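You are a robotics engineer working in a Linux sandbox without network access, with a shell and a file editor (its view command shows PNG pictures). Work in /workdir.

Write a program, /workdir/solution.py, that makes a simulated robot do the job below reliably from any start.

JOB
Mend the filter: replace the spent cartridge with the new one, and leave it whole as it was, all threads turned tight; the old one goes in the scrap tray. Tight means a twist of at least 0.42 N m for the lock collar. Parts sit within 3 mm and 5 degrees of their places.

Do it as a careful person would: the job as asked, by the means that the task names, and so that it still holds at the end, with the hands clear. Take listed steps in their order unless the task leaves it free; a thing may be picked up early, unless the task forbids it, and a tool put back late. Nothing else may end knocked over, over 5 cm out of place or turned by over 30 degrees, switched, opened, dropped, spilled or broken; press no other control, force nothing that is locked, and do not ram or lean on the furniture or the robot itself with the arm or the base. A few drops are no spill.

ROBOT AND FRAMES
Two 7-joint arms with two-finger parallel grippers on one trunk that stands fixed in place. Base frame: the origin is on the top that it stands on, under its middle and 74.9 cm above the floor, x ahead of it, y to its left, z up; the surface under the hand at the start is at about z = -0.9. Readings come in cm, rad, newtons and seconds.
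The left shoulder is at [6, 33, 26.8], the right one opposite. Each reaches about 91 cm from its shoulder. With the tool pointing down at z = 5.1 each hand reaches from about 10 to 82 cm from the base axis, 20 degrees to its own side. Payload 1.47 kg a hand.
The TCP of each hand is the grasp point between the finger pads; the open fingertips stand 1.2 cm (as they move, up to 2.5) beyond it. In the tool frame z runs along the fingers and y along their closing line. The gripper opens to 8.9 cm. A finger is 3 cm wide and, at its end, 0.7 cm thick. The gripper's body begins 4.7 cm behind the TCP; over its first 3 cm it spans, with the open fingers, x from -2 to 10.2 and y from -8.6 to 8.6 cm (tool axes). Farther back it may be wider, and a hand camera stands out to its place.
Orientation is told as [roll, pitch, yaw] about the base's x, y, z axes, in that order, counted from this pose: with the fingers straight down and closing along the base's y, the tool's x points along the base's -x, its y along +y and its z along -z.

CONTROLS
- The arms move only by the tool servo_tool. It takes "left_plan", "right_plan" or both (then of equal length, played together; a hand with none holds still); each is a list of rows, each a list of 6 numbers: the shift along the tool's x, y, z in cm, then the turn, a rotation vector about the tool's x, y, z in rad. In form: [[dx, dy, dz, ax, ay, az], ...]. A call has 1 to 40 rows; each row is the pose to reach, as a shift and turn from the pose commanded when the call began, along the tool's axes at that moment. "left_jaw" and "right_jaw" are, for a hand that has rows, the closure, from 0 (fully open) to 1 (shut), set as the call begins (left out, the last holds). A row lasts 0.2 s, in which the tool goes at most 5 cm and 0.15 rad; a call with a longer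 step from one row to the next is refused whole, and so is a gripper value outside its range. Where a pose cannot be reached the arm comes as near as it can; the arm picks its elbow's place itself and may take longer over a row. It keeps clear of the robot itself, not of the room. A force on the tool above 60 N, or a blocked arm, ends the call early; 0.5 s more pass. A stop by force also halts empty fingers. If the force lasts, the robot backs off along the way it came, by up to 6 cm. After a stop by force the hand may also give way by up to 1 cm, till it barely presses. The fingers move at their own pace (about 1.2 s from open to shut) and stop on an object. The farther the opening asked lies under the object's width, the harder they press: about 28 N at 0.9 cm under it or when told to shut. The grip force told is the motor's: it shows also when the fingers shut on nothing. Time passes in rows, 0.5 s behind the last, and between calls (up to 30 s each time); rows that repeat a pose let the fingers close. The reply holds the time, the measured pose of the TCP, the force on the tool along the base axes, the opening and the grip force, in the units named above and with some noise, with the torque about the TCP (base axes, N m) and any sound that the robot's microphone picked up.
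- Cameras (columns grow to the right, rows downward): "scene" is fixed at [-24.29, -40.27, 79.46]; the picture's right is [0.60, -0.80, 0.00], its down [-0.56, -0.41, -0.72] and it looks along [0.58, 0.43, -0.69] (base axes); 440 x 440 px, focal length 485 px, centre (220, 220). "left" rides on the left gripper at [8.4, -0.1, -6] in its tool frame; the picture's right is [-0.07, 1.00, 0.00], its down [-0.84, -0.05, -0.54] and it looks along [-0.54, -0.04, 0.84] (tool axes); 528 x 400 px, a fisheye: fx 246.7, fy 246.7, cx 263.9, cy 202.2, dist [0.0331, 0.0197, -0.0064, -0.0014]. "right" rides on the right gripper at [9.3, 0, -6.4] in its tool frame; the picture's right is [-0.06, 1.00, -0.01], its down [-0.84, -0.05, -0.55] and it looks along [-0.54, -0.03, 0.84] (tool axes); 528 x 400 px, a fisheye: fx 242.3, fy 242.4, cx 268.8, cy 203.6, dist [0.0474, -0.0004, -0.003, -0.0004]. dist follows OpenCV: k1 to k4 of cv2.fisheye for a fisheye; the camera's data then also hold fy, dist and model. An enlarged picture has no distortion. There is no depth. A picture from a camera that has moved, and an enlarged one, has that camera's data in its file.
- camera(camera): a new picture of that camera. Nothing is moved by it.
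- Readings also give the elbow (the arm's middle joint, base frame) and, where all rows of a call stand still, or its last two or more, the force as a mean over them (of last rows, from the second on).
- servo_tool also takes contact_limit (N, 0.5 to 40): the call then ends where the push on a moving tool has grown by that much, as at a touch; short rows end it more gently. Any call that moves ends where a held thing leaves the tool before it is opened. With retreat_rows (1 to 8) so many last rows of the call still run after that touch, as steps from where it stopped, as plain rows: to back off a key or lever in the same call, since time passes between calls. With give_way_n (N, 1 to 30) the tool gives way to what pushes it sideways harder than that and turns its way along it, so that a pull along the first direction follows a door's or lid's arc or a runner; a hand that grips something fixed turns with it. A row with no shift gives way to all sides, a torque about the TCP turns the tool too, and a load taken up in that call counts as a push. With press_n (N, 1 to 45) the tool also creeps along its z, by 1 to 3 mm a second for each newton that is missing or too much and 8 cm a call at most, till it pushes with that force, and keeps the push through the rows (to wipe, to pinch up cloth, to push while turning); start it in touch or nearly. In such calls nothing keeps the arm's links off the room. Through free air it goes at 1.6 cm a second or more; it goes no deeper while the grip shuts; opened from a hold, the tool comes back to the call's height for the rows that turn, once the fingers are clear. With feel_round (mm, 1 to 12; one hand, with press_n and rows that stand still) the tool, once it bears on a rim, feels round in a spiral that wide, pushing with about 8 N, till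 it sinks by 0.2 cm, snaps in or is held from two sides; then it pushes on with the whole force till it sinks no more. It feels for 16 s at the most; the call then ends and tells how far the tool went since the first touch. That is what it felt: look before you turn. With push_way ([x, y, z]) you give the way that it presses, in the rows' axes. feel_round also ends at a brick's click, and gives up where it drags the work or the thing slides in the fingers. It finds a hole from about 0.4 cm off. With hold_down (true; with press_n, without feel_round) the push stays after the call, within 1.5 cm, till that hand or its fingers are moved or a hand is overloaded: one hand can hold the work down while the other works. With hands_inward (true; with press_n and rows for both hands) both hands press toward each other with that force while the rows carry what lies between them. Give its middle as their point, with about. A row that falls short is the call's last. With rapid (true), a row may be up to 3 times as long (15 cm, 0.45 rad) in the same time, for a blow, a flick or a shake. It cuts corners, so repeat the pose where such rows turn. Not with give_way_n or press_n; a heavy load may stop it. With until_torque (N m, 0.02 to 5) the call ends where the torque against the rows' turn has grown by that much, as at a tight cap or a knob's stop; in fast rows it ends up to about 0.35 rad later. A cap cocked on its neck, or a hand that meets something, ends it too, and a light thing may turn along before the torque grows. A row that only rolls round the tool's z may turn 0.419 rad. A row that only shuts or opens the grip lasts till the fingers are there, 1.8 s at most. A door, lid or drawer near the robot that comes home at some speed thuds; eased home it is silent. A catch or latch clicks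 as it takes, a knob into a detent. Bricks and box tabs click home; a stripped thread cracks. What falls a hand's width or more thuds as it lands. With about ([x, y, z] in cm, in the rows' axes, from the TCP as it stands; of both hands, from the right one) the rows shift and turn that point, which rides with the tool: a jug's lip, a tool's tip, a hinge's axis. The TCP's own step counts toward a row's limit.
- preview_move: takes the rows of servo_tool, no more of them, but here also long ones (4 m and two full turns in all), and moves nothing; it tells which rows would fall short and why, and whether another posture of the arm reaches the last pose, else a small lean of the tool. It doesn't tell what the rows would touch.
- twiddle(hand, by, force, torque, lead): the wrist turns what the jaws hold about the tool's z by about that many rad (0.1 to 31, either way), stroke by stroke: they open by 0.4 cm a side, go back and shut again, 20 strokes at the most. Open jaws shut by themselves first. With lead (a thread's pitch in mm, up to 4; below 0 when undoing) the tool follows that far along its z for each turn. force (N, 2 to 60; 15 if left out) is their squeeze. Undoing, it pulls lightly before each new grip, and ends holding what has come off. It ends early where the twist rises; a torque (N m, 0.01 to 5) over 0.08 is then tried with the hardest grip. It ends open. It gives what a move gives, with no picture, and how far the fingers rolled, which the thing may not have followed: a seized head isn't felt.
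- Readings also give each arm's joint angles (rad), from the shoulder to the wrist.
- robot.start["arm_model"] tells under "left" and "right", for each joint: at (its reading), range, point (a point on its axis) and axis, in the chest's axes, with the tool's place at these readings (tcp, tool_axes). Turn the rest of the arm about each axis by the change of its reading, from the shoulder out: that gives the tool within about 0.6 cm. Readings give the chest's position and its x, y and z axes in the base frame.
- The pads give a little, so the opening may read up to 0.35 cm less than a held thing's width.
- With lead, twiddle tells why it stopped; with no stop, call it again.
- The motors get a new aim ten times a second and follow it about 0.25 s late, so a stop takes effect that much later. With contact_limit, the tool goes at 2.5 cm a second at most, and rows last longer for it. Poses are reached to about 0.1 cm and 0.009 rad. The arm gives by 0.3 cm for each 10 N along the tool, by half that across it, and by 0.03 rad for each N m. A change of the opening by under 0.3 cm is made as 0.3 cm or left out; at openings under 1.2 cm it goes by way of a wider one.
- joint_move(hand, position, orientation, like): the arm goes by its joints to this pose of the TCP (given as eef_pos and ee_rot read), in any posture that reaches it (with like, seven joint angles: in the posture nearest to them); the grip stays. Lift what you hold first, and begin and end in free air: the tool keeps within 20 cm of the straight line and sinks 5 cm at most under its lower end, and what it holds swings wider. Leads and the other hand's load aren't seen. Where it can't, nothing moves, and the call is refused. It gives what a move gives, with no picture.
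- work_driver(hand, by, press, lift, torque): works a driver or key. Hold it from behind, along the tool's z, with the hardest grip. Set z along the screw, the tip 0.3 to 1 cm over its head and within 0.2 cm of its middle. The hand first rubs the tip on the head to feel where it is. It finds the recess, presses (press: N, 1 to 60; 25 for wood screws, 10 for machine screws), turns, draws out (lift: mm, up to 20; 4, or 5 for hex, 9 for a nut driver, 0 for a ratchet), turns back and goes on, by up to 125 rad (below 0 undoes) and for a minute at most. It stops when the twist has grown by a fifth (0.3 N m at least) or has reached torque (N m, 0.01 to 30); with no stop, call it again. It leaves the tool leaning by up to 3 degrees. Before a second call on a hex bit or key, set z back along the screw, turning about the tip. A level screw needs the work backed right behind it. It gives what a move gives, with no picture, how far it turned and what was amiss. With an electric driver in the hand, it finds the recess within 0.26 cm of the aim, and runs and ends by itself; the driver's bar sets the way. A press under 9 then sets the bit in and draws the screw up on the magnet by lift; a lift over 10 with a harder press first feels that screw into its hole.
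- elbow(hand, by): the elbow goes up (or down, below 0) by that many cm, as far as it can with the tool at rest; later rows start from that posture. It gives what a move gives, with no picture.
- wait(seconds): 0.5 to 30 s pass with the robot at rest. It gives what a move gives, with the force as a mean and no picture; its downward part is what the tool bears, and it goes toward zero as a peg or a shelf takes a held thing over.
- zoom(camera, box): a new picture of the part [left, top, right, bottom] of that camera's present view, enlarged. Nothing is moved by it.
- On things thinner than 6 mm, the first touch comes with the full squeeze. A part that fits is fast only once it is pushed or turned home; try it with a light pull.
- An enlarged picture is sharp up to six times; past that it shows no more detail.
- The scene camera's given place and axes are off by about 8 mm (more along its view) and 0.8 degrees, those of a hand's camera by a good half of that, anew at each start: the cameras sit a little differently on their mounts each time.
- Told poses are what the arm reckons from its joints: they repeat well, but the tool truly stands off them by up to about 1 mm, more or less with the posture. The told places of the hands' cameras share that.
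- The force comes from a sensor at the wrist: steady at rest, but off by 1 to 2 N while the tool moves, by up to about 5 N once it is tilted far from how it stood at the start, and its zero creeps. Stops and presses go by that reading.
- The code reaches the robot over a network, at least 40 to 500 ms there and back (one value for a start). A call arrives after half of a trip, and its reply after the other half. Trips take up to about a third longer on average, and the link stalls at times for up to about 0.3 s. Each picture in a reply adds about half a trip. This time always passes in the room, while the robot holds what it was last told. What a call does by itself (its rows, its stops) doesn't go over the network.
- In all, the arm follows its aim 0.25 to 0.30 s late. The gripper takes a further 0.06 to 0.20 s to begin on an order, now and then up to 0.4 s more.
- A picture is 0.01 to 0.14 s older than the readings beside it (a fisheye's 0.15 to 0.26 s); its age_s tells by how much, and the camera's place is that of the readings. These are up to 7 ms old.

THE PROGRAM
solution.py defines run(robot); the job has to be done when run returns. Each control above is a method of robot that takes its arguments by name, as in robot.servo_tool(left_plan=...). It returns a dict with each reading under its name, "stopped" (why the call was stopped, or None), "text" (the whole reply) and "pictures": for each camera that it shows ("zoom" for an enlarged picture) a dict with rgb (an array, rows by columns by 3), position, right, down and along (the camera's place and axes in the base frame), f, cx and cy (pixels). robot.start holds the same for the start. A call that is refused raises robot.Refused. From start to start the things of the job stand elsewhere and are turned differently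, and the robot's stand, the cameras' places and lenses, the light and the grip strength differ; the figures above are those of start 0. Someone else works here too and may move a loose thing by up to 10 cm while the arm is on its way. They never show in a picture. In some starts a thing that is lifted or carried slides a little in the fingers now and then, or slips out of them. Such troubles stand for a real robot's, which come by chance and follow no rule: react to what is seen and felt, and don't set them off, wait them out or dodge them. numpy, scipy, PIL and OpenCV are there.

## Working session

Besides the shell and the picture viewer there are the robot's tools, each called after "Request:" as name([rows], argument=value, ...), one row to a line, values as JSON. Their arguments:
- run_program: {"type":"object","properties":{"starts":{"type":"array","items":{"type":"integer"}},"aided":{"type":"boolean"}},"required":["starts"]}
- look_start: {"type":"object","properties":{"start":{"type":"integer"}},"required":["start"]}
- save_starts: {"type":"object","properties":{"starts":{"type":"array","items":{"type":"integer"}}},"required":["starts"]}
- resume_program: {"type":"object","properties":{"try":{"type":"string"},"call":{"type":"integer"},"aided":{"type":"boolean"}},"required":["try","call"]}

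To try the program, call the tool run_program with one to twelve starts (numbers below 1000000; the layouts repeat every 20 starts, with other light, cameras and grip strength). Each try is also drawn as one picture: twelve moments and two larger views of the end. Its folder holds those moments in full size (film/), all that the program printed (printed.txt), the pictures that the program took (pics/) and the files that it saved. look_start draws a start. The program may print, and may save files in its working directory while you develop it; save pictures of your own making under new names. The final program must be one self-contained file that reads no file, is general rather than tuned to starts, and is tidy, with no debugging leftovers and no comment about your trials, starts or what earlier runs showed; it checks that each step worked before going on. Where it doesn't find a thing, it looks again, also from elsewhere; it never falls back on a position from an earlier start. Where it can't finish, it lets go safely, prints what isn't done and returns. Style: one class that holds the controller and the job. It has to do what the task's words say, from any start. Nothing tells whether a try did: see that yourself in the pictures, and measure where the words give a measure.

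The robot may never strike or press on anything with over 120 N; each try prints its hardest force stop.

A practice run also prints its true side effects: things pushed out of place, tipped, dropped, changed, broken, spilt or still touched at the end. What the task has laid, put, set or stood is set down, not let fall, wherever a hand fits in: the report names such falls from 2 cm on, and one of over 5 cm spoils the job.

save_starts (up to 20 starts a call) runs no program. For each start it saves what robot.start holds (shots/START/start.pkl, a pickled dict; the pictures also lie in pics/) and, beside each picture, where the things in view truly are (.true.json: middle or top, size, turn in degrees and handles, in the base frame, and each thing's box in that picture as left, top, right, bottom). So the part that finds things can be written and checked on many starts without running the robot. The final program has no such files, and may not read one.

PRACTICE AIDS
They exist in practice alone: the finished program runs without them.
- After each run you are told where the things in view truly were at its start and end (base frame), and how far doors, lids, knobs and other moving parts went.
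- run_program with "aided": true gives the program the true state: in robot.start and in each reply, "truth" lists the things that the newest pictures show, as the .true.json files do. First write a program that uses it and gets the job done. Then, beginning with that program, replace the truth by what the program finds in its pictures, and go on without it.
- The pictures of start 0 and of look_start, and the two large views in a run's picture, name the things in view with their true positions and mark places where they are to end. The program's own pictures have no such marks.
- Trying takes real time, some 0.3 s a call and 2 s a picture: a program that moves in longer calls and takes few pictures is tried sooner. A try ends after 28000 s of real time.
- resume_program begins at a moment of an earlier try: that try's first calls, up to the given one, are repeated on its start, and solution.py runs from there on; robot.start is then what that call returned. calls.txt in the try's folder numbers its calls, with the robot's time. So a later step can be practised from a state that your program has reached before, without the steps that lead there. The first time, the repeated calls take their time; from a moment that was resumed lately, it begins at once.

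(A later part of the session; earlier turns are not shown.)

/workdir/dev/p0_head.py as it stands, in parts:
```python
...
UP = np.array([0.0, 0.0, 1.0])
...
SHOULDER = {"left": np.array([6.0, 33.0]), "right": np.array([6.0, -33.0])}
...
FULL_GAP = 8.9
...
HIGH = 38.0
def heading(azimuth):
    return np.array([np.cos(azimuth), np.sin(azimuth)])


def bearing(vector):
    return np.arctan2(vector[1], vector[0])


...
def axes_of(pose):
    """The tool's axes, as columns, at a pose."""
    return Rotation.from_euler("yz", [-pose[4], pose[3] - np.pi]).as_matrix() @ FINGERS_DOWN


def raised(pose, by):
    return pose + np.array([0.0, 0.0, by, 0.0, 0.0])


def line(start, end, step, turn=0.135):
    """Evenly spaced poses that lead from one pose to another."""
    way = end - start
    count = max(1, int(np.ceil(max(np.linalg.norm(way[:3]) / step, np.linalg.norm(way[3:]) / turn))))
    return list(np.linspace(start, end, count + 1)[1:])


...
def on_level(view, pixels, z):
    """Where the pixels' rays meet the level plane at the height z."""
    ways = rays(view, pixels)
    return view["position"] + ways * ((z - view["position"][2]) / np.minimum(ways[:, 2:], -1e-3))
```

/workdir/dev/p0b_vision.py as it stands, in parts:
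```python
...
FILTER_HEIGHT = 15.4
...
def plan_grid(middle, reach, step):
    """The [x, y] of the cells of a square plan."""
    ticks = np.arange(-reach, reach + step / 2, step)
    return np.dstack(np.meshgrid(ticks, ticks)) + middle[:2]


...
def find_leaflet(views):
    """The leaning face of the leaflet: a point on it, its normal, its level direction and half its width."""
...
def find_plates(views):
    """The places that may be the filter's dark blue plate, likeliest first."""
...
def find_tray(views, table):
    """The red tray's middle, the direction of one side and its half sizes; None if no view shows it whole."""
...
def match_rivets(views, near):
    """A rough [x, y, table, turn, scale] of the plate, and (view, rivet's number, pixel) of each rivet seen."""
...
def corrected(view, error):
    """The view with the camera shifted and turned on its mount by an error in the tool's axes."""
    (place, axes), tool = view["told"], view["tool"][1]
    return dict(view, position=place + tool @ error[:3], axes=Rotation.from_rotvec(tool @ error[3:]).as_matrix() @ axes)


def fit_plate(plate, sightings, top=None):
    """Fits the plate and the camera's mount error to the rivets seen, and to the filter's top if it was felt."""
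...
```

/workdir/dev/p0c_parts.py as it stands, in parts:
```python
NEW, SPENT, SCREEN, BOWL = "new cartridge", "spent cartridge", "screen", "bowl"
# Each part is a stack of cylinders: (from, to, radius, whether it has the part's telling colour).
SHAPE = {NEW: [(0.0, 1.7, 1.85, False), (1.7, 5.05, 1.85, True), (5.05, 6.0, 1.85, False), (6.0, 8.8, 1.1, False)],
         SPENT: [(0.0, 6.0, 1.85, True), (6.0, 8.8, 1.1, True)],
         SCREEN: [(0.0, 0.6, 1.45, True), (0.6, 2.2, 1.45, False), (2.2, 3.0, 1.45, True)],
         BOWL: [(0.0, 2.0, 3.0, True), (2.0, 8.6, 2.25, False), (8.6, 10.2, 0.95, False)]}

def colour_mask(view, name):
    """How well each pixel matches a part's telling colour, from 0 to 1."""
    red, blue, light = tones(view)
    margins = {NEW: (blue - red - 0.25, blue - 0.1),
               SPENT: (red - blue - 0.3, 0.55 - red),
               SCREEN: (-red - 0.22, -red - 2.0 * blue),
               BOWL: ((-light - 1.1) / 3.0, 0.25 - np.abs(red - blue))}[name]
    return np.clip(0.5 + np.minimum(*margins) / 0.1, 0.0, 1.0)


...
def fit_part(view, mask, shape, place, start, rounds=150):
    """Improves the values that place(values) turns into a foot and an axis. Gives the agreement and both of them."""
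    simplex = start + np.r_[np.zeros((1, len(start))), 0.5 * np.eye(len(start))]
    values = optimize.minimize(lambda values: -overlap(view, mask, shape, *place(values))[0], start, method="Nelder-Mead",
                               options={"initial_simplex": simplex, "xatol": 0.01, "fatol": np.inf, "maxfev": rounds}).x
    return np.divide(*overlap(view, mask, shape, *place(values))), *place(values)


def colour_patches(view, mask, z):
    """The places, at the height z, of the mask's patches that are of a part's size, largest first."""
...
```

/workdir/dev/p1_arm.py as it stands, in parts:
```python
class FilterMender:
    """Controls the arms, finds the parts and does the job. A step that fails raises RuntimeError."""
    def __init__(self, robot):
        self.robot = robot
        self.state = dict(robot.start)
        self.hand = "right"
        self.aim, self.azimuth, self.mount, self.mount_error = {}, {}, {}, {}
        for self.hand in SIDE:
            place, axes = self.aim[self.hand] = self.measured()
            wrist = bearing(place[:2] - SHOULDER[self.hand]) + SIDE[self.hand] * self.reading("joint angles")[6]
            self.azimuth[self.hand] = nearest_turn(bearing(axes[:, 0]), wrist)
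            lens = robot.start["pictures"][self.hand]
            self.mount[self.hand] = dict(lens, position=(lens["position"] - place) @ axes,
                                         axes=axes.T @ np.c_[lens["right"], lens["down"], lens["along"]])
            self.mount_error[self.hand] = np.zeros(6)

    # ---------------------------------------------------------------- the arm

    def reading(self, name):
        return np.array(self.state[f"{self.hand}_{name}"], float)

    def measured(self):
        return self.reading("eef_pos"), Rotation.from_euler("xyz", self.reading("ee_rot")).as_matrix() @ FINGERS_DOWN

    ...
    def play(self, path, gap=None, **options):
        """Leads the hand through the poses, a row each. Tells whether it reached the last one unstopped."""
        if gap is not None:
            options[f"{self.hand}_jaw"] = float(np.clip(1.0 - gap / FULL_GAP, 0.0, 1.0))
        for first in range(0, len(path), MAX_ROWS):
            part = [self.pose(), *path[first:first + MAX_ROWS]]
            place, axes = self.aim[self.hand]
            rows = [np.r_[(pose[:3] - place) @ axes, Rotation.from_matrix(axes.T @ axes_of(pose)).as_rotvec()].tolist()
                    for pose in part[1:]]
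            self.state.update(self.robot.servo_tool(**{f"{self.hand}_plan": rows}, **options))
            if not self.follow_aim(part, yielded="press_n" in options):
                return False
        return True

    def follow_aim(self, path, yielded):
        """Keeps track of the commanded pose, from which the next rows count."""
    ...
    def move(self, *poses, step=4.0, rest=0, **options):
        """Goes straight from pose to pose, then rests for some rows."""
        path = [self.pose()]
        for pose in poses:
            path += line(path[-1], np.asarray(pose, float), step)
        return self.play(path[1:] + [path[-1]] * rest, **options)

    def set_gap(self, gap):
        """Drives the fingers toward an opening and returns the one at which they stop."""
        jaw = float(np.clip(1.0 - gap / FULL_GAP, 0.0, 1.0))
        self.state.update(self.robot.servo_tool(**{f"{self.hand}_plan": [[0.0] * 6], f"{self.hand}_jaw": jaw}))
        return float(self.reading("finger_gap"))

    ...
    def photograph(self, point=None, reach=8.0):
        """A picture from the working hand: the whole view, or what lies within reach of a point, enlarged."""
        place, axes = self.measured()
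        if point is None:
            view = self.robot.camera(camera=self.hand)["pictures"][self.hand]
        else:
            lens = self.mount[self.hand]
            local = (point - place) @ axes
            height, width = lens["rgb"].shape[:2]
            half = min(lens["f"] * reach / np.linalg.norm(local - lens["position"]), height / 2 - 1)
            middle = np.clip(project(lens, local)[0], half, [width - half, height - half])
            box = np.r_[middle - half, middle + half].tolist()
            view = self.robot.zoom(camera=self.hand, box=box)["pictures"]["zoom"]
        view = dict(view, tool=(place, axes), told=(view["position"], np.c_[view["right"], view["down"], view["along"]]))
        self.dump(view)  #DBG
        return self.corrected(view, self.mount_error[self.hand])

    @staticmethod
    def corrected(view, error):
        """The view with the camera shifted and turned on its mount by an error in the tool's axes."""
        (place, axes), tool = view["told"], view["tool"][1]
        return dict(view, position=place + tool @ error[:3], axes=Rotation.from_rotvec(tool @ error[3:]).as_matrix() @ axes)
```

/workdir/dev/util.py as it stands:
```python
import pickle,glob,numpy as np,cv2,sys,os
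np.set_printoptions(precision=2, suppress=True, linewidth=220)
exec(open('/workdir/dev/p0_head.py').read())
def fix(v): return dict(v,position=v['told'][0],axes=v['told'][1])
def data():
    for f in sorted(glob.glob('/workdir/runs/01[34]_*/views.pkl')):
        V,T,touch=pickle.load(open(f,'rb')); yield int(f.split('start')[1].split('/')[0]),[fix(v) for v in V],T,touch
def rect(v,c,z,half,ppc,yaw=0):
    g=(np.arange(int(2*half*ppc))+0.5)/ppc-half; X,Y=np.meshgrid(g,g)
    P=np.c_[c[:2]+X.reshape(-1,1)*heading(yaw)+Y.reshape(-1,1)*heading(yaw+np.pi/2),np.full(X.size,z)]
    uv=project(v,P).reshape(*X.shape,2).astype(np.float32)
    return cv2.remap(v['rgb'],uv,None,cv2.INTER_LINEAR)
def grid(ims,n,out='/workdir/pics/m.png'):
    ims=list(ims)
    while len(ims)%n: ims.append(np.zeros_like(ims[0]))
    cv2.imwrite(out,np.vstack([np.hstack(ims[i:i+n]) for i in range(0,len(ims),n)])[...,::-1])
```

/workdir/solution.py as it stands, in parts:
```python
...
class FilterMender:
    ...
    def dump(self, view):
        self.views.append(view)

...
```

View /workdir/pics/m.png

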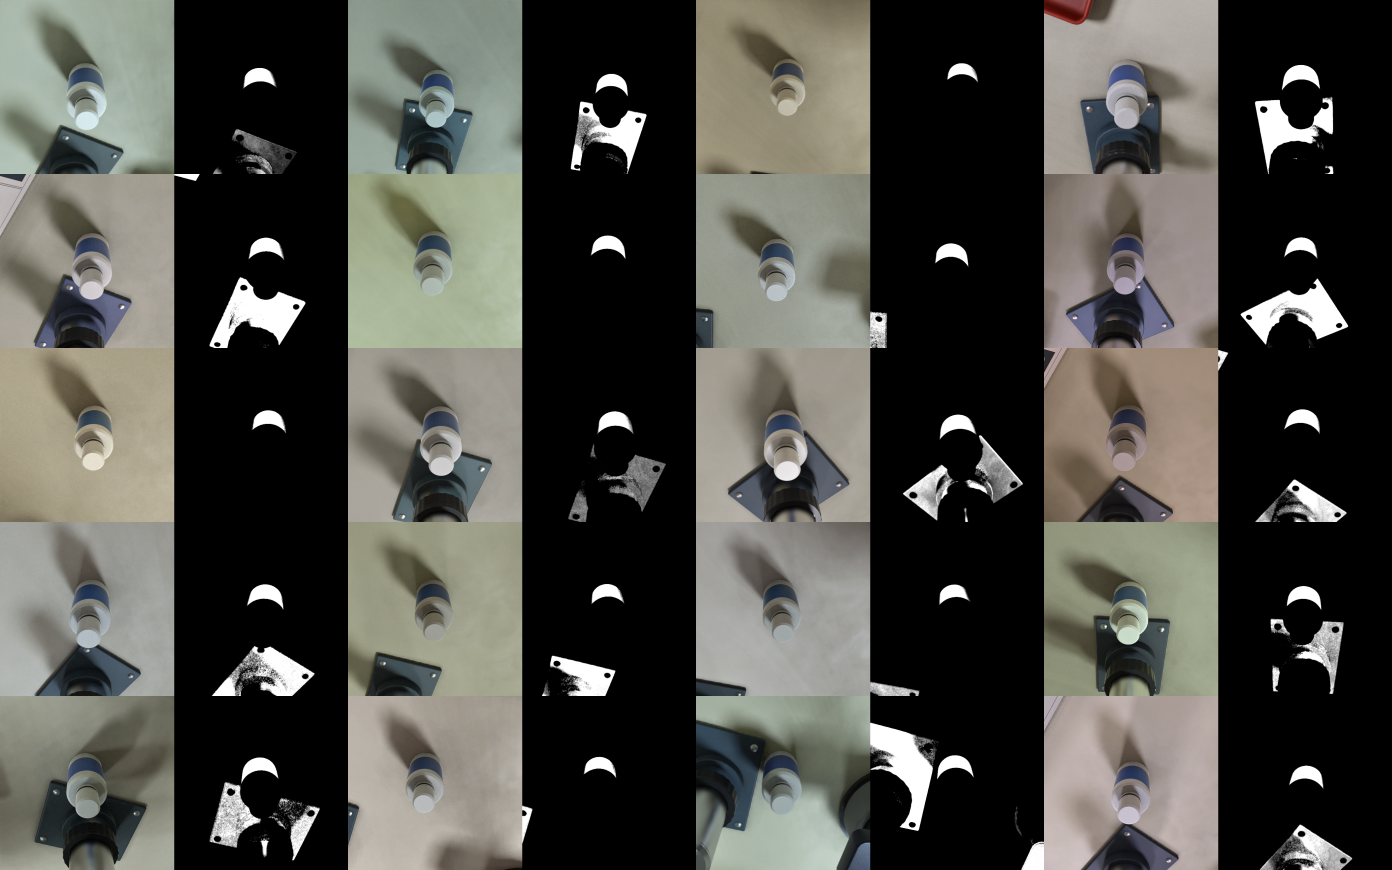

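```bash
cd /workdir; cat > dev/t3.py <<'E'
exec(open('/workdir/dev/util.py').read()); exec(open('/workdir/dev/p0b_vision.py').read()); exec(open('/workdir/dev/p0c_parts.py').read())
import json
cal=pickle.load(open('/workdir/dev/cal.pkl','rb')); D=[]
for s,V,T,touch in data():
    p,m=cal[s]; v=corrected(V[9],m); n=np.array(T['new cartridge']['centre'][:2]); D.append((v,colour_mask(v,NEW),p,n))
for lo,hi,r in [(1.7,5.05,1.85),(1.7,5.05,1.75),(1.5,5.05,1.75),(1.9,5.05,1.75),(1.7,4.85,1.75),(1.5,4.85,1.75),(1.5,4.85,1.7),(1.3,4.85,1.7),(1.3,4.6,1.75),(1.7,4.6,1.8)]:
    sh=[(0,lo,r,False),(lo,hi,r,True),(hi,6,1.85,False),(6,8.8,1.1,False)]
    R=[]
    for v,mask,p,n in D:
        q,f,a=fit_part(v,mask,sh,lambda q:(np.r_[q,p[2]],UP*p[4]),n); R.append([q,*(np.r_[f[:2]-n,0]@v['tool'][1])[:2]])
    print(lo,hi,r,np.mean(R,0),np.std(R,0))
def load(f):
    v=json.load(open(f+'.json')); v={k:np.array(x) if isinstance(x,list) else x for k,x in v.items()}; v['axes']=np.c_[v['right'],v['down'],v['along']]; v['rgb']=cv2.imread(f+'.png')[...,::-1].copy(); return v
ims=[]
for f,names in (('007_start5/pics/229',[BOWL]),('008_start5/pics/234',[SCREEN,SPENT]),('008_start5/pics/248',[SCREEN]),('008_start5/pics/270',[SPENT]),('008_start5/pics/282',[SCREEN])):
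    v=load('runs/'+f+'_zoom')
    for n in names:
        ims.append(cv2.resize(np.hstack([v['rgb'],np.dstack([colour_mask(v,n)*255]*3).astype(np.uint8)]),None,fx=.55,fy=.55,interpolation=cv2.INTER_AREA))
grid(ims,2)
E
python3 dev/t3.py
```

```text
1.7 5.05 1.85 [ 0.73 -0.01 -0.02] [0.09 0.05 0.06]
1.7 5.05 1.75 [ 0.78  0.04 -0.02] [0.06 0.07 0.05]
1.5 5.05 1.75 [ 0.83  0.02 -0.03] [0.07 0.06 0.05]
1.9 5.05 1.75 [ 0.73  0.06 -0.02] [0.06 0.09 0.05]
1.7 4.85 1.75 [ 0.71 -0.01 -0.03] [0.07 0.09 0.05]
1.5 4.85 1.75 [ 0.77 -0.03 -0.02] [0.07 0.07 0.05]
1.5 4.85 1.7 [ 0.74 -0.01 -0.03] [0.07 0.09 0.05]
1.3 4.85 1.7 [ 0.79 -0.03 -0.03] [0.07 0.07 0.05]
1.3 4.6 1.75 [ 0.72 -0.11 -0.03] [0.09 0.08 0.05]
1.7 4.6 1.8 [ 0.62 -0.09 -0.02] [0.09 0.1  0.06]
```

View /workdir/pics/m.png

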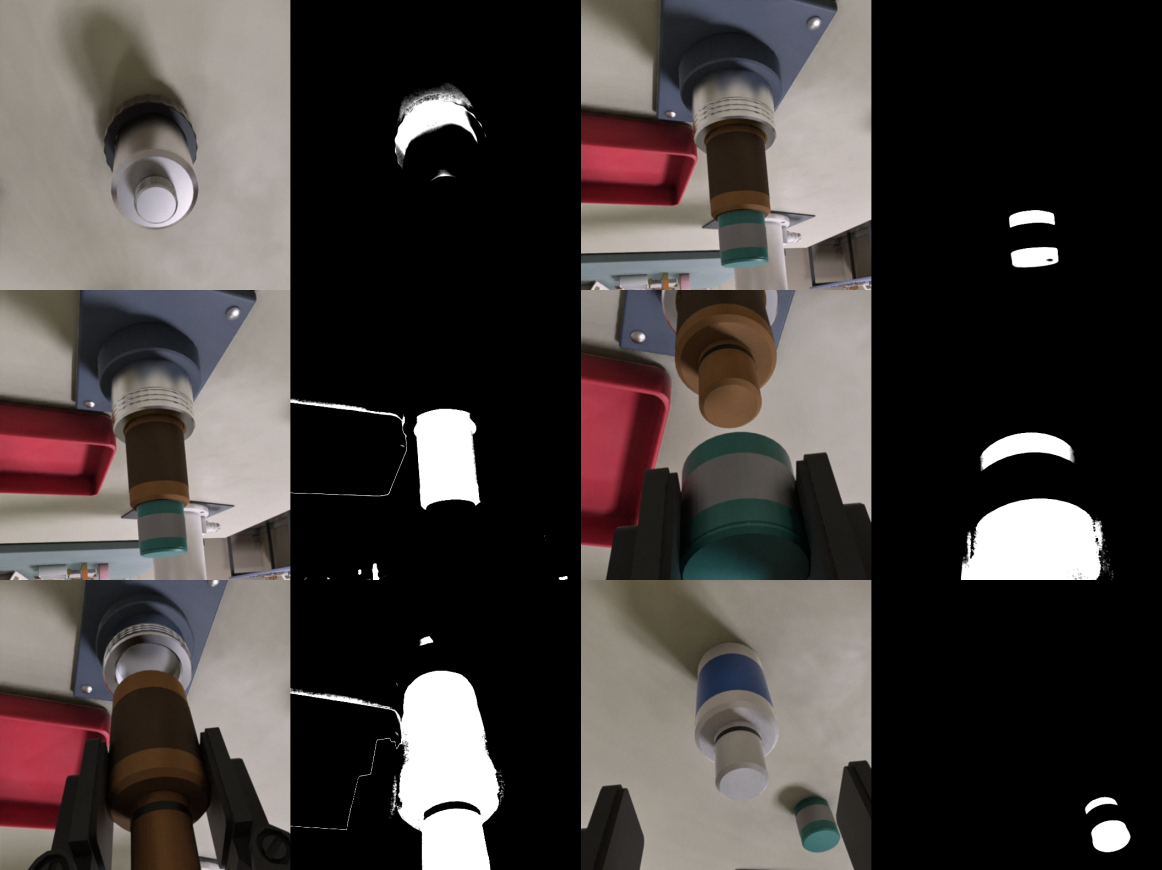

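```bash
cd /workdir; sed -i 's/NEW: \[(0.0, 1.7, 1.85, False), (1.7, 5.05, 1.85, True)/NEW: [(0.0, 1.35, 1.78, False), (1.35, 5.05, 1.78, True)/' dev/p0c_parts.py
python3 - <<'E'
import re
s=open('/workdir/dev/p1_arm.py').read()
i=s.index('    @staticmethod')
s=s[:i].replace('self.corrected(','corrected(')
s=s.replace('''            self.mount_error[self.hand] = np.zeros(6)
''','''            self.mount_error[self.hand] = np.zeros(6)
        self.table, self.scale = 0.0, 1.0
        self.leaflet = self.tray = self.plate = self.axis = None
        self.parts = {}
        self.held = self.hold = None
''')
s=s.replace('''            if not self.follow_aim(part, yielded="press_n" in options):
''','''            if not self.follow_aim(part, yielded="press_n" in options):
                self.log("  short", part[-1], self.pose(), str(self.state["stopped"])[:150])  #DBG
''')
open('/workdir/dev/p1_arm.py','w').write(s)
E
cat > dev/p0d_consts.py <<'E'
SEAT = {NEW: 4.0, SPENT: 4.0, SCREEN: 10.2, BOWL: 5.2}
GRIP = {NEW: 6.6, SPENT: 6.6, SCREEN: 3.3, BOWL: 7.8}
WIDTH = {NEW: 3.7, SPENT: 3.7, SCREEN: 2.9, BOWL: 4.5}
COLLAR_WIDTH, COLLAR_HEIGHT, PITCH = 6.0, 5.1, 0.3
COLLAR_LEAN = 0.83
TIGHT = 0.8
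PAD = np.array([-0.4, 0.0, 1.3])
FINGERTIP = 2.45
# The robot's own pillars on the table: (x, y, radius, top).
PILLARS = [(0.0, 0.0, 5.0, 14.0), (4.5, 0.0, 3.5, 13.0), (-1.0, 0.0, 3.0, 80.0), (6.0, 33.0, 10.0, 35.0), (6.0, -33.0, 10.0, 35.0)]
# Balls that fill the gripper and the wrist, in the tool's axes: (x, y, z, radius).
HAND = np.array([(0, 6.5, -5.8, 2.0), (0, -6.5, -5.8, 2.0), (0, 3, -7, 2.5), (0, -3, -7, 2.5), (9.3, 0, -7, 2.3),
                 (5.5, 0, -10, 2.5), (-3.6, 0, -10, 2.5), (0, 0, -12, 4.5), (0, 0, -18, 5.0), (0, 0, -25, 6.0)])


E
cat > dev/p2_room.py <<'E'
    # ---------------------------------------------------------------- keeping clear

    def height(self, over_table):
        """The z of a height on the filter."""
        return self.table + self.scale * over_table

    def room_around(self, points, ignore=()):
        """The distance of each point from the nearest known thing on the table."""
        pillars = list(PILLARS)
        if self.axis is not None and "filter" not in ignore:
            pillars += [(*self.axis, 2.9 * self.scale, self.height(5.2)), (*self.axis, 7.5 * self.scale, self.height(0.8))]
        if self.tray and "tray" not in ignore:
            pillars.append((*self.tray["middle"], np.linalg.norm(self.tray["half"]), self.table + 3.2))
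        for name, (foot, axis) in self.parts.items():
            if name != self.held and name not in ignore:
                for low, high, radius, _ in SHAPE[name]:
                    for end in (foot + low * axis, foot + high * axis):
                        pillars.append((*end[:2], radius * self.scale, end[2] + radius * np.linalg.norm(axis[:2])))
        pillars = np.array(pillars)
        aside = np.linalg.norm(points[:, None, :2] - pillars[:, :2], axis=2) - pillars[:, 2]
        room = np.maximum(aside, points[:, 2:] - pillars[:, 3]).min(axis=1)
        if self.leaflet:
            offset = points - self.leaflet["point"]
            room = np.minimum(room, np.max([offset @ self.leaflet["normal"] - 1.0, points[:, 2] - 29.0,
                                            np.abs(offset @ self.leaflet["level"]) - self.leaflet["half"]], axis=0))
        return room

    def clearance(self, pose, gap=None, ignore=()):
        """The least distance between the hand at a pose, with what it holds, and the things on the table."""
        half = (self.reading("finger_gap") if gap is None else gap) / 2
        balls = [(0.0, side * (half + out), z, radius) for side in (1, -1)
                 for out, z, radius in ((0.0, 1.0, 1.5), (0.6, -1.2, 1.7), (1.6, -3.4, 1.9))]
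        if self.held:
            foot, axis = self.hold
            for low, high, radius, _ in SHAPE[self.held]:
                balls += [(*(foot + (low + 0.7 * radius) * axis), radius * self.scale)]
        balls = np.r_[HAND, balls]
        return (self.room_around(pose[:3] + balls[:, :3] @ axes_of(pose).T, ignore) - balls[:, 3]).min()

    def travel(self, goal, **options):
        """Goes to a pose on the lowest way that keeps clear of everything."""
        start, goal = self.pose(), np.asarray(goal, float)
        needed = min(2.5, self.clearance(start), self.clearance(goal)) - 0.1
        for level in np.arange(min(start[2], goal[2], HIGH), HIGH + 1.0):
            corners = [raised(pose, max(level - pose[2], 0.0)) for pose in (start, goal)]
            if all(self.clearance(pose) >= needed for pose in line(*corners, 1.5)):
                break
        return self.move(*corners, goal, step=2.5 if self.held else 4.0, **options)

    def best_pose(self, place, gap=None, ignore=(), lean=0.0):
        """The pose at a place with the hand turned so that it has room, and as little as need be."""
        middle = bearing(place[:2] - SHOULDER[self.hand])
        poses = [np.r_[place, middle + turn, lean] for turn in np.arange(-2.1, 2.15, 0.15)]
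        now = self.pose()[3]
        return max(poses, key=lambda pose: min(self.clearance(pose, gap, ignore), 3.0) - 0.1 * abs(pose[3] - now))

    def free_place(self, keep_off=None):
        """A place near the filter where a part can stand with room for the hand, and off a range of azimuths."""
        places = plan_grid(self.axis, 30.0, 1.5).reshape(-1, 2)
        offsets = places - self.axis
        reach = np.linalg.norm(places - SHOULDER[self.hand], axis=1)
        room = self.room_around(np.c_[places, np.full(len(places), self.table + 1.0)], ignore=["filter"])
        away = np.linalg.norm(offsets, axis=1)
        score = np.min([room, away - 4.0, reach - 14.0, 74.0 - reach, places[:, 0] - 4.0, np.full(len(places), 11.0)], axis=0)
        if keep_off is not None:
            swept = np.vstack([radius * heading(keep_off).T for radius in (8.0, 16.0)])
            score = np.minimum(score, np.linalg.norm(offsets[:, None] - swept, axis=2).min(axis=1) - 2.0)
        return places[np.argmax(score - 0.1 * away)]

E
cat > dev/p3_find.py <<'E'
    # ---------------------------------------------------------------- finding things

    def lookouts(self):
        """Leads the hand from one high viewpoint to the next."""
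        for x, y, azimuth in ((28, -22, 2.9), (25, -5, 3.1), (25, 12, 3.3), (36, 14, 1.6), (42, 0, 0.4), (38, -20, -0.8)):
            self.travel([x, y, HIGH, azimuth, 0.0], rest=2)
            yield

    def survey(self):
        """Finds the leaflet, the tray and roughly the filter. Gives the views taken."""
        views = []
        for _ in self.lookouts():
            views.append(self.photograph())
            if len(views) >= 3:
                self.leaflet, self.tray = find_leaflet(views), find_tray(views, self.table)
                places = find_plates(views)
                places = places[self.room_around(np.c_[places, np.zeros(len(places))]) > 6.0]
                places = places[places[:, 0] > 10.0]
                if len(places) and self.leaflet and self.tray:
                    break
        if not len(places):
            raise RuntimeError("the filter wasn't found")
        self.axis = places[0]
        return views

    def feel_top(self, expected):
        """The z of what stands on the filter's axis, felt with the shut fingertips."""
        above = self.best_pose(np.r_[self.axis, expected + FINGERTIP + 3.0], gap=0.0)
        self.travel(above)
        self.set_gap(0.0)
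        self.move(raised(above, -6.0), step=0.3, contact_limit=3)
        top = self.measured()[0][2] - FINGERTIP
        self.move(above)
        return top

    def measure_filter(self):
        """Finds the filter's axis and size, the table's height and the camera's error, by sight and by touch."""
        views = []
        for azimuth, along, across, z, lean in ((2.9, 0, 0, 25, 0), (1.9, 6, 0, 23, 0), (0.9, -3, 0, 27, 0),
                                                (-0.2, -2, 7, 23, 0), (-1.2, 0, -8, 24, 0), (-1.2, 12, 0, 18, 0.5)):
            place = self.axis + along * heading(azimuth) + across * heading(azimuth + np.pi / 2)
            self.travel([*place, z, azimuth, lean], rest=2)
            views.append(self.photograph(np.r_[self.axis, 0.0], 9.0))
        plate, sightings = match_rivets(views, self.axis)
        if len(sightings) < 8:
            raise RuntimeError("the filter's plate wasn't made out")
        plate = fit_plate(plate, sightings)[0]
        self.set_plate(plate)
        top = self.feel_top(self.height(FILTER_HEIGHT))
        plate, self.mount_error[self.hand], agreeing = fit_plate(plate, sightings, top)
        self.log("plate", plate, self.mount_error[self.hand], agreeing, len(sightings))  #DBG
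        if agreeing < 7:
            raise RuntimeError("the views of the filter don't agree")
        self.set_plate(plate)

    def set_plate(self, plate):
        self.plate, self.axis, self.table, self.scale = plate, plate[:2].copy(), plate[2], plate[4]
        self.parts[BOWL] = self.seat_of(BOWL)

    def seat_of(self, name):
        """The foot and axis of a part that sits in the filter."""
        return np.r_[self.axis, self.height(SEAT[name])], self.scale * UP

    def part_mask(self, view, name):
        """A part's colour mask, without the leaflet's pictures and the room beyond the table."""
        mask = colour_mask(view, name)
        pixels = np.mgrid[:mask.shape[0], :mask.shape[1]][::-1].reshape(2, -1).T
        places = on_level(view, pixels, self.table)
        wanted = np.linalg.norm(places[:, :2] - self.axis, axis=1) < 60.0
        if self.leaflet:
            before = (view["position"] - self.leaflet["point"]) @ self.leaflet["normal"]
            behind = (self.leaflet["point"] - places) @ self.leaflet["normal"]
            hits = view["position"] + (places - view["position"]) * (before / np.maximum(before + behind, 1e-3))[:, None]
            wanted &= (behind < -0.5) | (np.abs((hits - self.leaflet["point"]) @ self.leaflet["level"]) > self.leaflet["half"])
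        return mask * wanted.reshape(mask.shape)

    def fit_loose(self, view, name):
        """The best match in a view for a part on the table: its agreement, foot and axis."""
        mask = self.part_mask(view, name)
        fits = [fit_part(view, mask, SHAPE[name], lambda xy: (np.r_[xy, self.table], self.scale * UP), place[:2])
                for place in colour_patches(view, mask, self.height(2.5))]
        best = max(fits, key=lambda fit: fit[0], default=(-1.0, None, None))
        self.log("  fit", name, len(self.views) - 1, *best)  #DBG
        return best

    def spot(self, name):
        """Looks for a loose part from where the hand is: where it was last, then all around."""
        def confirm(foot, axis):
            agreement, *place = self.fit_loose(self.photograph(foot + 2.5 * axis), name)
            if agreement > 0.35:
                self.parts[name] = tuple(place)
            return agreement > 0.35

        if name in self.parts and confirm(*self.parts[name]):
            return True
        agreement, *place = self.fit_loose(self.photograph(), name)
        return agreement > 0.0 and confirm(*place)

    def find(self, name):
        if not self.spot(name) and not any(self.spot(name) for _ in self.lookouts()):
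            raise RuntimeError(f"the {name} wasn't found")

    def is_seated(self, name):
        return np.linalg.norm(self.parts[name][0][:2] - self.axis) < 1.0

    def look_at_tray(self):
        tray = find_tray([self.photograph()], self.table)
        self.log("  tray", tray)  #DBG
        self.tray = tray or self.tray
        return tray is not None

E
cat > dev/p4_parts.py <<'E'
    # ---------------------------------------------------------------- handling parts

    def opening_for(self, name):
        return WIDTH[name] * self.scale + 2.6

    def hover(self, name):
        """Brings the open hand over a part, also if that has moved, and gives the pose that grips it."""
        for _ in range(5):
            foot, axis = self.parts[name]
            seated = self.is_seated(name)
            grip = self.best_pose(foot + GRIP[name] * axis, self.opening_for(name), [name, SPENT, "filter"] if seated else [name])
            self.travel(raised(grip, (SHAPE[name][-1][1] - GRIP[name]) * self.scale + 5.0), gap=self.opening_for(name), rest=2)
            if seated:
                self.photograph(foot + 2.5 * axis)  #DBG
                return grip
            self.find(name)
            shift = self.parts[name][0] - foot
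            if np.linalg.norm(shift) < 1.0:
                return grip + np.r_[shift, 0.0, 0.0]
        raise RuntimeError(f"the {name} doesn't keep still")

    def pick(self, name):
        """Grips a part and lifts it. Tells whether the hand holds it."""
        grip = self.hover(name)
        above = np.r_[grip[:2], self.pose()[2:]]
        self.move(above)
        width = WIDTH[name] * self.scale
        if not self.move(grip, step=0.5, contact_limit=5) or abs(self.set_gap(width - 1.0) - width) > 0.5:
            self.set_gap(self.opening_for(name))
            self.move(above)
            return False
        (foot, axis), (place, axes) = self.parts[name], self.measured()
        self.held, self.hold = name, (((foot - place) @ axes) * [1.0, 0.0, 1.0], axis @ axes)
        self.note("gripped")  #DBG
        lift = {BOWL: 10.5, SCREEN: 4.5}.get(name, 3.0) if self.is_seated(name) else 2.5
        self.move(raised(grip, 1.0), step=0.25)
        self.note("lifted")  #DBG
        self.move(raised(grip, lift * self.scale), step=1.0)
        return self.holding()

    def holding(self):
        """Tells whether the part is still between the fingers."""
        if self.held and self.reading("gripper_force") < 5.0:
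            self.note("LOST")  #DBG
            self.parts[self.held] = np.r_[self.pose()[:2], self.table], self.scale * UP
            self.held = None
            raise RuntimeError("lost")  #DBG
        return self.held is not None

    def carry(self, foot, over, ignore=()):
        """Brings the held part's foot to a height over a place, and gives the pose that would set it there."""
        self.note("carry")  #DBG
        down = self.best_pose(foot + self.hold[0][2] * UP, self.opening_for(self.held), ignore)
        down[:3] = foot - axes_of(down) @ self.hold[0]
        self.travel(raised(down, over), rest=2)
        self.note("carried")  #DBG
        return down

    def lower(self, down):
        """Goes down till the held part bears on something. Gives the height that is left to a pose."""
        near = raised(down, 1.5)
        self.play(line(self.pose(), near, 0.4) + line(near, raised(down, -0.8), 0.15), contact_limit=3)
        self.note("lowered")  #DBG
        return self.pose()[2] - down[2]

    def release(self, foot):
        """Lets go of the held part, which stands with its foot at a place, and lifts the hand off it."""
        name, self.held = self.held, None
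        self.parts[name] = foot, self.scale * UP
        self.set_gap(self.opening_for(name))
        top = foot[2] + SHAPE[name][-1][1] * self.scale
        self.move(raised(self.pose(), top + 5.0 - self.pose()[2]), step=2.0, rest=2)
        self.photograph(foot + 2.5 * UP)  #DBG

    def set_down(self, foot, ignore=()):
        down = self.carry(foot, 4.5 if ignore else 2.5, ignore)
        if not self.holding():
            return False
        left = self.lower(down)
        self.log("  left", left)  #DBG
        self.release(foot)
        return True

    def park(self, keep_off=None):
        return self.set_down(np.r_[self.free_place(keep_off), self.table])

    def scrap(self):
        self.carry(np.r_[self.tray["middle"], self.table + 0.3], 9.0, ["tray"])
        self.look_at_tray()
        return self.set_down(np.r_[self.tray["middle"], self.table + 0.3], ["tray"])

    def insert(self):
        """Puts the held part in its seat and checks its height by touch."""
        name = self.held
        foot = self.seat_of(name)[0]
        down = self.carry(foot, {BOWL: 10.5, SCREEN: 4.5}.get(name, 3.0) * self.scale, [*SHAPE, "filter"])
        if not self.holding():
            return False
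        self.log("  left", self.lower(down))
        for options in ({"press_n": 6, "give_way_n": 1}, {"press_n": 8, "feel_round": 6}, {"press_n": 8, "give_way_n": 1}):
            self.play([self.pose()] * 20, **options)
            left = self.pose()[2] - down[2]
            self.log("  pressed", self.pose() - down)  #DBG
            if left < 0.3:
                break
        else:
            raise RuntimeError(f"the {name} doesn't go into its seat")
        self.note("seated")  #DBG
        self.release(foot)
        top = self.height(SEAT[name] + SHAPE[name][-1][1])
        self.log("  top", self.feel_top(top) - top)
        return True

    def shift(self, name, put):
        """Takes a part and puts it away, as often as it needs."""
        self.log("==", name, put.__name__)  #DBG
        if not any(self.pick(name) and put() for _ in range(5)):
            raise RuntimeError(f"the {name} couldn't be moved")

E
cat > dev/p5_collar.py <<'E'
    # ---------------------------------------------------------------- the lock collar

    def collar_pose(self, azimuth, rise, back=0.0):
        """The pose with the pads on the collar, which stands higher than tight by the rise; or drawn back from it."""
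        pose = np.r_[self.axis, self.height(COLLAR_HEIGHT) + rise, azimuth, COLLAR_LEAN]
        pose[:3] -= axes_of(pose) @ (PAD + back * UP)
        return pose

    def sweep(self, ignore=()):
        """The longest run of azimuths through which the hand can swing round the collar."""
        azimuths = bearing(SHOULDER[self.hand] - self.axis) + np.arange(0.25, 2.3, 0.1)
        ignore = [*ignore, "filter", *filter(self.is_seated, self.parts)]
        clear = [min(self.clearance(self.collar_pose(azimuth, 0.0, back), FULL_GAP, ignore) for back in (0.0, 4.0, 9.0)) > 2.0
                 for azimuth in azimuths]
        runs, count = ndimage.label(clear)
        return max((azimuths[runs == number] for number in range(1, count + 1)), key=len, default=azimuths[:0])

    def reach_collar(self, end, rise):
        """Brings the open fingers round the collar at one end of their sweep. Gives the sweep's ends."""
        sweep = self.sweep()
        self.log("sweep", np.degrees(sweep[[0, -1]]) if len(sweep) else None)  #DBG
        if len(sweep) < 5:
            raise RuntimeError("there is no room to turn the collar")
        self.travel(self.collar_pose(sweep[end], rise, 9.0), gap=FULL_GAP)
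        if not self.move(self.collar_pose(sweep[end], rise), step=0.5, contact_limit=8):
            raise RuntimeError("the hand doesn't reach the collar")
        return sweep[0], sweep[-1]

    def grip_collar(self):
        """Shuts the fingers on the collar. It draws the hand to its middle, which tells the axis better."""
        before = self.measured()[0]
        if abs(self.set_gap(0.0) - COLLAR_WIDTH * self.scale) > 0.45:
            raise RuntimeError("the fingers missed the collar")
        place, axes = self.measured()
        self.axis = self.axis + 0.7 * ((place - before) @ axes[:, 1]) * axes[:2, 1]

    def swing(self, start, end, rises, **options):
        """Swings the hand round the filter's axis from one azimuth and rise to another."""
        count = int(np.ceil(abs(end - start) / 0.13)) + 1
        return self.play([self.collar_pose(*pair) for pair in np.linspace([start, rises[0]], [end, rises[1]], count)], **options)

    def leave_collar(self):
        self.set_gap(FULL_GAP)
        pose = self.pose()
        self.move(pose - np.r_[9.0 * axes_of(pose)[:, 2], 0.0, 0.0], step=2.0)

    def twist(self):
        """The torque on the hand about the filter's axis, in N m."""
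        lever = (self.measured()[0] - np.r_[self.axis, 0.0]) / 100.0
        return self.reading("ft_torque")[2] + np.cross(lever, self.reading("force"))[2]

    def collar_is_free(self):
        """Tells by a light pull whether the gripped collar is off its thread."""
        pose, before = self.pose(), self.reading("force")[2]
        self.move(raised(pose, 0.45), step=0.15, rest=2)
        pull = before - self.reading("force")[2]
        self.log("  pull", pull, self.measured()[0][2] - pose[2], self.axis, self.reading("force"))  #DBG
        self.move(pose)
        return pull < 3.5

    def unscrew(self):
        """Turns the collar off its thread. Gives the turn that it surely took."""
        low, high = self.reach_collar(0, 0.0)
        lead = PITCH * (high - low) / (2 * np.pi)
        for stroke in range(int(40.0 / (high - low))):
            rise = min(stroke * lead, self.scale)
            self.grip_collar()
            if not self.swing(low, high, (rise, rise + lead)):
                raise RuntimeError("the collar doesn't turn")
            if self.collar_is_free():
                self.leave_collar()
                return stroke * (high - low)
            self.set_gap(COLLAR_WIDTH * self.scale + 1.3)
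            self.swing(high, low, (rise + lead, min(rise + lead, self.scale)))
        raise RuntimeError("the collar doesn't come off")

    def screw_tight(self, loose):
        """Screws the collar on: quickly through the turn that is known to be loose, then feeling the twist."""
        rise, turned = 0.9 * self.scale, 0.0
        low, high = self.reach_collar(-1, rise)
        while turned < 40.0:
            azimuth, zero = high, self.twist()
            self.grip_collar()
            self.log("  stroke", turned, zero, self.twist(), self.reading("force"), self.reading("finger_gap"))  #DBG
            while azimuth > low + 0.01:
                twist = self.twist() - zero
                if twist > TIGHT and azimuth < high:
                    self.log("  tight", turned, twist, self.reading("force"))  #DBG
                    self.leave_collar()
                    return
                step = min(azimuth - low, max(loose - 0.7 - turned, 0.06 if twist < 0.2 else 0.02))
                lower = max(rise - PITCH * step / (2 * np.pi), 0.0)
                if not self.swing(azimuth, azimuth - step, (rise, lower), **({"until_torque": 0.4} if step > 0.1 else {})):
                    step, loose = azimuth - self.pose()[3], 0.0
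                azimuth, turned, rise = azimuth - step, turned + step, lower
                self.log("    ", turned, self.twist() - zero)  #DBG
            self.set_gap(COLLAR_WIDTH * self.scale + 1.3)
            self.swing(azimuth, high, (rise, rise))
        raise RuntimeError("the collar doesn't come tight")

E
cat > dev/p6_job.py <<'E'
    # ---------------------------------------------------------------- the job

    def get_ready(self):
        """Parks the left hand aside and lifts the right one."""
        for self.hand, place, turned_back in (("left", (30.0, 54.0), -2.0), ("right", (33.0, -22.0), 0.0)):
            pose = self.pose()
            self.move(raised(pose, max(HIGH - pose[2], 0.0)), [*place, HIGH, turned_back if pose[3] < 0 else 2.8, 0.0])

    def mend(self):
        self.get_ready()
        views = self.survey()
        self.measure_filter()
        fits = [self.fit_loose(corrected(view, self.mount_error[self.hand]), NEW) for view in views]
        agreement, *place = max(fits, key=lambda fit: fit[0])
        if agreement > 0.0:
            self.parts[NEW] = tuple(place)
        else:
            self.find(NEW)
        self.hover(NEW)
        if len(self.sweep()) < min(13, len(self.sweep([NEW]))):
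            self.shift(NEW, lambda: self.park(self.sweep([NEW])))
        self.log("== unscrew")  #DBG
        loose = self.unscrew()
        self.parts[SPENT], self.parts[SCREEN] = self.seat_of(SPENT), self.seat_of(SCREEN)
        self.shift(BOWL, self.park)
        self.shift(SCREEN, self.park)
        self.shift(SPENT, self.scrap)
        self.shift(NEW, self.insert)
        self.shift(SCREEN, self.insert)
        self.shift(BOWL, self.insert)
        self.log("== screw", loose)  #DBG
        self.screw_tight(loose)
        self.move(raised(self.pose(), 12.0))
        self.photograph()  #DBG


def run(robot):
    mender = FilterMender(robot)
    try:
        mender.mend()
    except RuntimeError as error:
        print("Not done:", error)
E
cat > dev/dbg.py <<'E'


import pickle as _pk, traceback as _tb
np.set_printoptions(precision=2, suppress=True, linewidth=220)
_TN = {NEW: "new cartridge", SPENT: "spent cartridge", SCREEN: "sediment screen", BOWL: "filter bowl"}
class _Spy:
    def __init__(s, robot):
        s._r = robot; s.start = robot.start; s.Refused = robot.Refused; s.T = {}; s.f = open("log.txt", "w"); s.t = 0; s.see(robot.start)
    def log(s, *a):
        print(f"[{s._r._n} {s.t:.0f}]", *[round(float(x), 2) if isinstance(x, (float, np.floating)) else x for x in a], file=s.f, flush=True)
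    def see(s, r):
        s.t = r.get("t", s.t); s.fresh = set()
        for t in r.get("truth") or []:
            if "centre" not in t: continue
            o = s.T.get(t["name"]); s.fresh.add(t["name"])
            if o is None or np.linalg.norm(np.subtract(o["centre"], t["centre"])) > 0.15 or abs(o.get("tilt", 0) - t.get("tilt", 0)) > 1:
                s.log("      T", t["name"], t["centre"], "tilt", t.get("tilt"), t.get("foot_top_z"))
            s.T[t["name"]] = t
        for l in r.get("text", "").split("\n"):
            if any(k in l for k in ("sound", "hear", "thud", "click", "crack", "slid", "slip")): s.log("      TEXT", l[:200])
    def __getattr__(s, n):
        f = getattr(s._r, n)
        def call(**k):
            r = f(**k); s.see(r); return r
        return call
def _dump(self, view):
    v = dict(view, rgb=None, T={k: v for k, v in self.robot.T.items() if k in self.robot.fresh}, n=self.robot._r._n, held=self.held, hold=self.hold, parts=dict(self.parts), plate=self.plate, err=self.mount_error[self.hand], leaflet=self.leaflet, gap=self.reading("finger_gap"))
    self.views.append(v)
def _note(self, tag):
    place, axes = self.measured(); rel = None
    if self.held:
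        self.photograph(place + axes @ (self.hold[0] + 2.5 * self.hold[1]), 6.0)
        t = self.robot.T.get(_TN[self.held])
        if t and _TN[self.held] in self.robot.fresh:
            rel = ((t["centre"] - place) @ axes - self.hold[0] - self.hold[1] * SHAPE[self.held][-1][1] / 2, t.get("tilt"))
    self.log("  ", tag, place, "F", self.reading("force"), "gap", self.reading("finger_gap"), self.reading("gripper_force"), "REL", rel)
FilterMender.dump = _dump; FilterMender.note = _note; FilterMender.log = lambda self, *a: self.robot.log(*a); FilterMender.views = []
_run = run
def run(robot):
    spy = _Spy(robot)
    try: _run(spy)
    except Exception:
        spy.log(_tb.format_exc()); print(_tb.format_exc()[-600:])
    _pk.dump(FilterMender.views, open("views.pkl", "wb"))
E
cat > dev/build.sh <<'E'
#!/bin/bash
# build.sh [final]
cd /workdir/dev
P="p0_head.py p0d_consts.py p0b_vision.py p0c_parts.py p1_arm.py p2_room.py p3_find.py p4_parts.py p5_collar.py p6_job.py"
if [ "$1" = final ]; then cat $P | grep -v '#DBG' > ../solution.py; else cat $P dbg.py > ../solution.py; fi
python3 -m py_compile ../solution.py && (python3 -m pyflakes ../solution.py 2>/dev/null; wc -l ../solution.py)
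E
chmod +x dev/build.sh; dev/build.sh; cat runs/008_start5/printed.txt | grep -i -m3 "screen {"; nproc
```

```text
892 ../solution.py
    sediment screen {'centre': [28.1, 0.6, 17.0], 'size': [2.9, 2.9, 3.0], 'yaw': -72.0, 'tilt': 0, 'foot_top_z': [15.5, 18.5]}
    sediment screen {'centre': [32.1, -14.0, 1.3], 'size': [2.9, 2.9, 3.0], 'yaw': -72.0, 'tilt': 0, 'foot_top_z': [-0.2, 2.8]}
2
```

Request:
run_program(starts=[40,41,42,45], aided=true)

```text
start 40: the program crashed; ended at 0 s after 0 calls; force stops 0; side effects: none; picture: runs/015_start40/film.png
truly, at the start (base frame, cm): new cartridge middle [22.2, -19.1, 3.7], turned -70.0 degrees; filter bowl middle [20.7, -5.0, 9.7], turned -104.0 degrees; lock collar middle [20.7, -5.0, 4.4], turned -104.0 degrees; scrap top [37.9, 16.5, -0.5], turned -76.0 degrees; scrap tray middle [37.9, 16.5, 0.6], turned -76.0 degrees; leaflet middle [46.2, -24.3, 12.6], turned -115.0 degrees
truly, at the end (base frame, cm): new cartridge middle [22.2, -19.1, 3.7], turned -70.0 degrees; filter bowl middle [20.7, -5.0, 9.7], turned -104.0 degrees; lock collar middle [20.7, -5.0, 4.4], turned -104.0 degrees; scrap top [37.9, 16.5, -0.5], turned -76.0 degrees; scrap tray middle [37.9, 16.5, 0.6], turned -76.0 degrees; leaflet middle [46.2, -24.3, 12.6], turned -115.0 degrees
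Traceback (most recent call last):
  File "solution.py", line 79, in <module>
    SEAT = {NEW: 4.0, SPENT: 4.0, SCREEN: 10.2, BOWL: 5.2}
            ^^^
NameError: name 'NEW' is not defined

start 41: the program crashed; ended at 0 s after 0 calls; force stops 0; side effects: none; picture: runs/015_start41/film.png
truly, at the start (base frame, cm): new cartridge middle [25.8, -5.4, 3.7], turned 171.0 degrees; filter bowl middle [24.1, 2.9, 9.2], turned -84.0 degrees; lock collar middle [24.1, 2.9, 4.3], turned -84.0 degrees; scrap top [25.6, 22.2, 0.0], turned -104.0 degrees; scrap tray middle [25.6, 22.2, 1.1], turned -104.0 degrees; leaflet middle [50.4, 3.7, 12.6], turned -97.0 degrees
truly, at the end (base frame, cm): new cartridge middle [25.8, -5.4, 3.7], turned 171.0 degrees; filter bowl middle [24.1, 2.9, 9.2], turned -84.0 degrees; lock collar middle [24.1, 2.9, 4.3], turned -84.0 degrees; scrap top [25.6, 22.2, 0.0], turned -104.0 degrees; scrap tray middle [25.6, 22.2, 1.1], turned -104.0 degrees; leaflet middle [50.4, 3.7, 12.6], turned -97.0 degrees
Traceback (most recent call last):
  File "solution.py", line 79, in <module>
    SEAT = {NEW: 4.0, SPENT: 4.0, SCREEN: 10.2, BOWL: 5.2}
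            ^^^
NameError: name 'NEW' is not defined

start 42: the program crashed; ended at 0 s after 0 calls; force stops 0; side effects: none; picture: runs/015_start42/film.png
truly, at the start (base frame, cm): new cartridge middle [26.8, -25.0, 3.3], turned 132.0 degrees; filter bowl middle [22.9, -4.0, 8.7], turned -85.0 degrees; lock collar middle [22.9, -4.0, 3.9], turned -85.0 degrees; scrap top [12.7, 6.8, -0.4], turned -87.0 degrees; leaflet middle [53.4, -10.4, 12.3], turned -103.0 degrees
truly, at the end (base frame, cm): new cartridge middle [26.8, -25.0, 3.3], turned 132.0 degrees; filter bowl middle [22.9, -4.0, 8.7], turned -85.0 degrees; lock collar middle [22.9, -4.0, 3.9], turned -85.0 degrees; scrap top [12.7, 6.8, -0.4], turned -87.0 degrees; leaflet middle [53.4, -10.4, 12.3], turned -103.0 degrees
Traceback (most recent call last):
  File "solution.py", line 79, in <module>
    SEAT = {NEW: 4.0, SPENT: 4.0, SCREEN: 10.2, BOWL: 5.2}
            ^^^
NameError: name 'NEW' is not defined

start 45: the program crashed; ended at 0 s after 0 calls; force stops 0; side effects: none; picture: runs/015_start45/film.png
truly, at the start (base frame, cm): new cartridge middle [43.8, -22.7, 4.2], turned 73.0 degrees; filter bowl middle [28.1, 0.6, 10.1], turned -76.0 degrees; lock collar middle [28.1, 0.6, 4.9], turned -76.0 degrees; scrap top [31.9, 15.5, 0.1], turned -79.0 degrees; scrap tray middle [31.9, 15.5, 1.2], turned -79.0 degrees; leaflet middle [58.3, 6.5, 14.1], turned -63.0 degrees
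truly, at the end (base frame, cm): new cartridge middle [43.8, -22.7, 4.2], turned 73.0 degrees; filter bowl middle [28.1, 0.6, 10.1], turned -76.0 degrees; lock collar middle [28.1, 0.6, 4.9], turned -76.0 degrees; scrap top [31.9, 15.5, 0.1], turned -79.0 degrees; scrap tray middle [31.9, 15.5, 1.2], turned -79.0 degrees; leaflet middle [58.3, 6.5, 14.1], turned -63.0 degrees
Traceback (most recent call last):
  File "solution.py", line 79, in <module>
    SEAT = {NEW: 4.0, SPENT: 4.0, SCREEN: 10.2, BOWL: 5.2}
            ^^^
NameError: name 'NEW' is not defined
```

```bash
cd /workdir; python3 - <<'E'
s=open('dev/p0c_parts.py').read(); i=s.index('def colour_mask')
c=open('dev/p0d_consts.py').read()
open('dev/p0d_consts.py','w').write(s[:i].rstrip()+'\n'+c); open('dev/p0c_parts.py','w').write(s[i:])
E
sed -i 's#^python3 -m py_compile.*#python3 ../solution.py \&\& wc -l ../solution.py#' dev/build.sh; dev/build.sh
```

```text
890 ../solution.py
```

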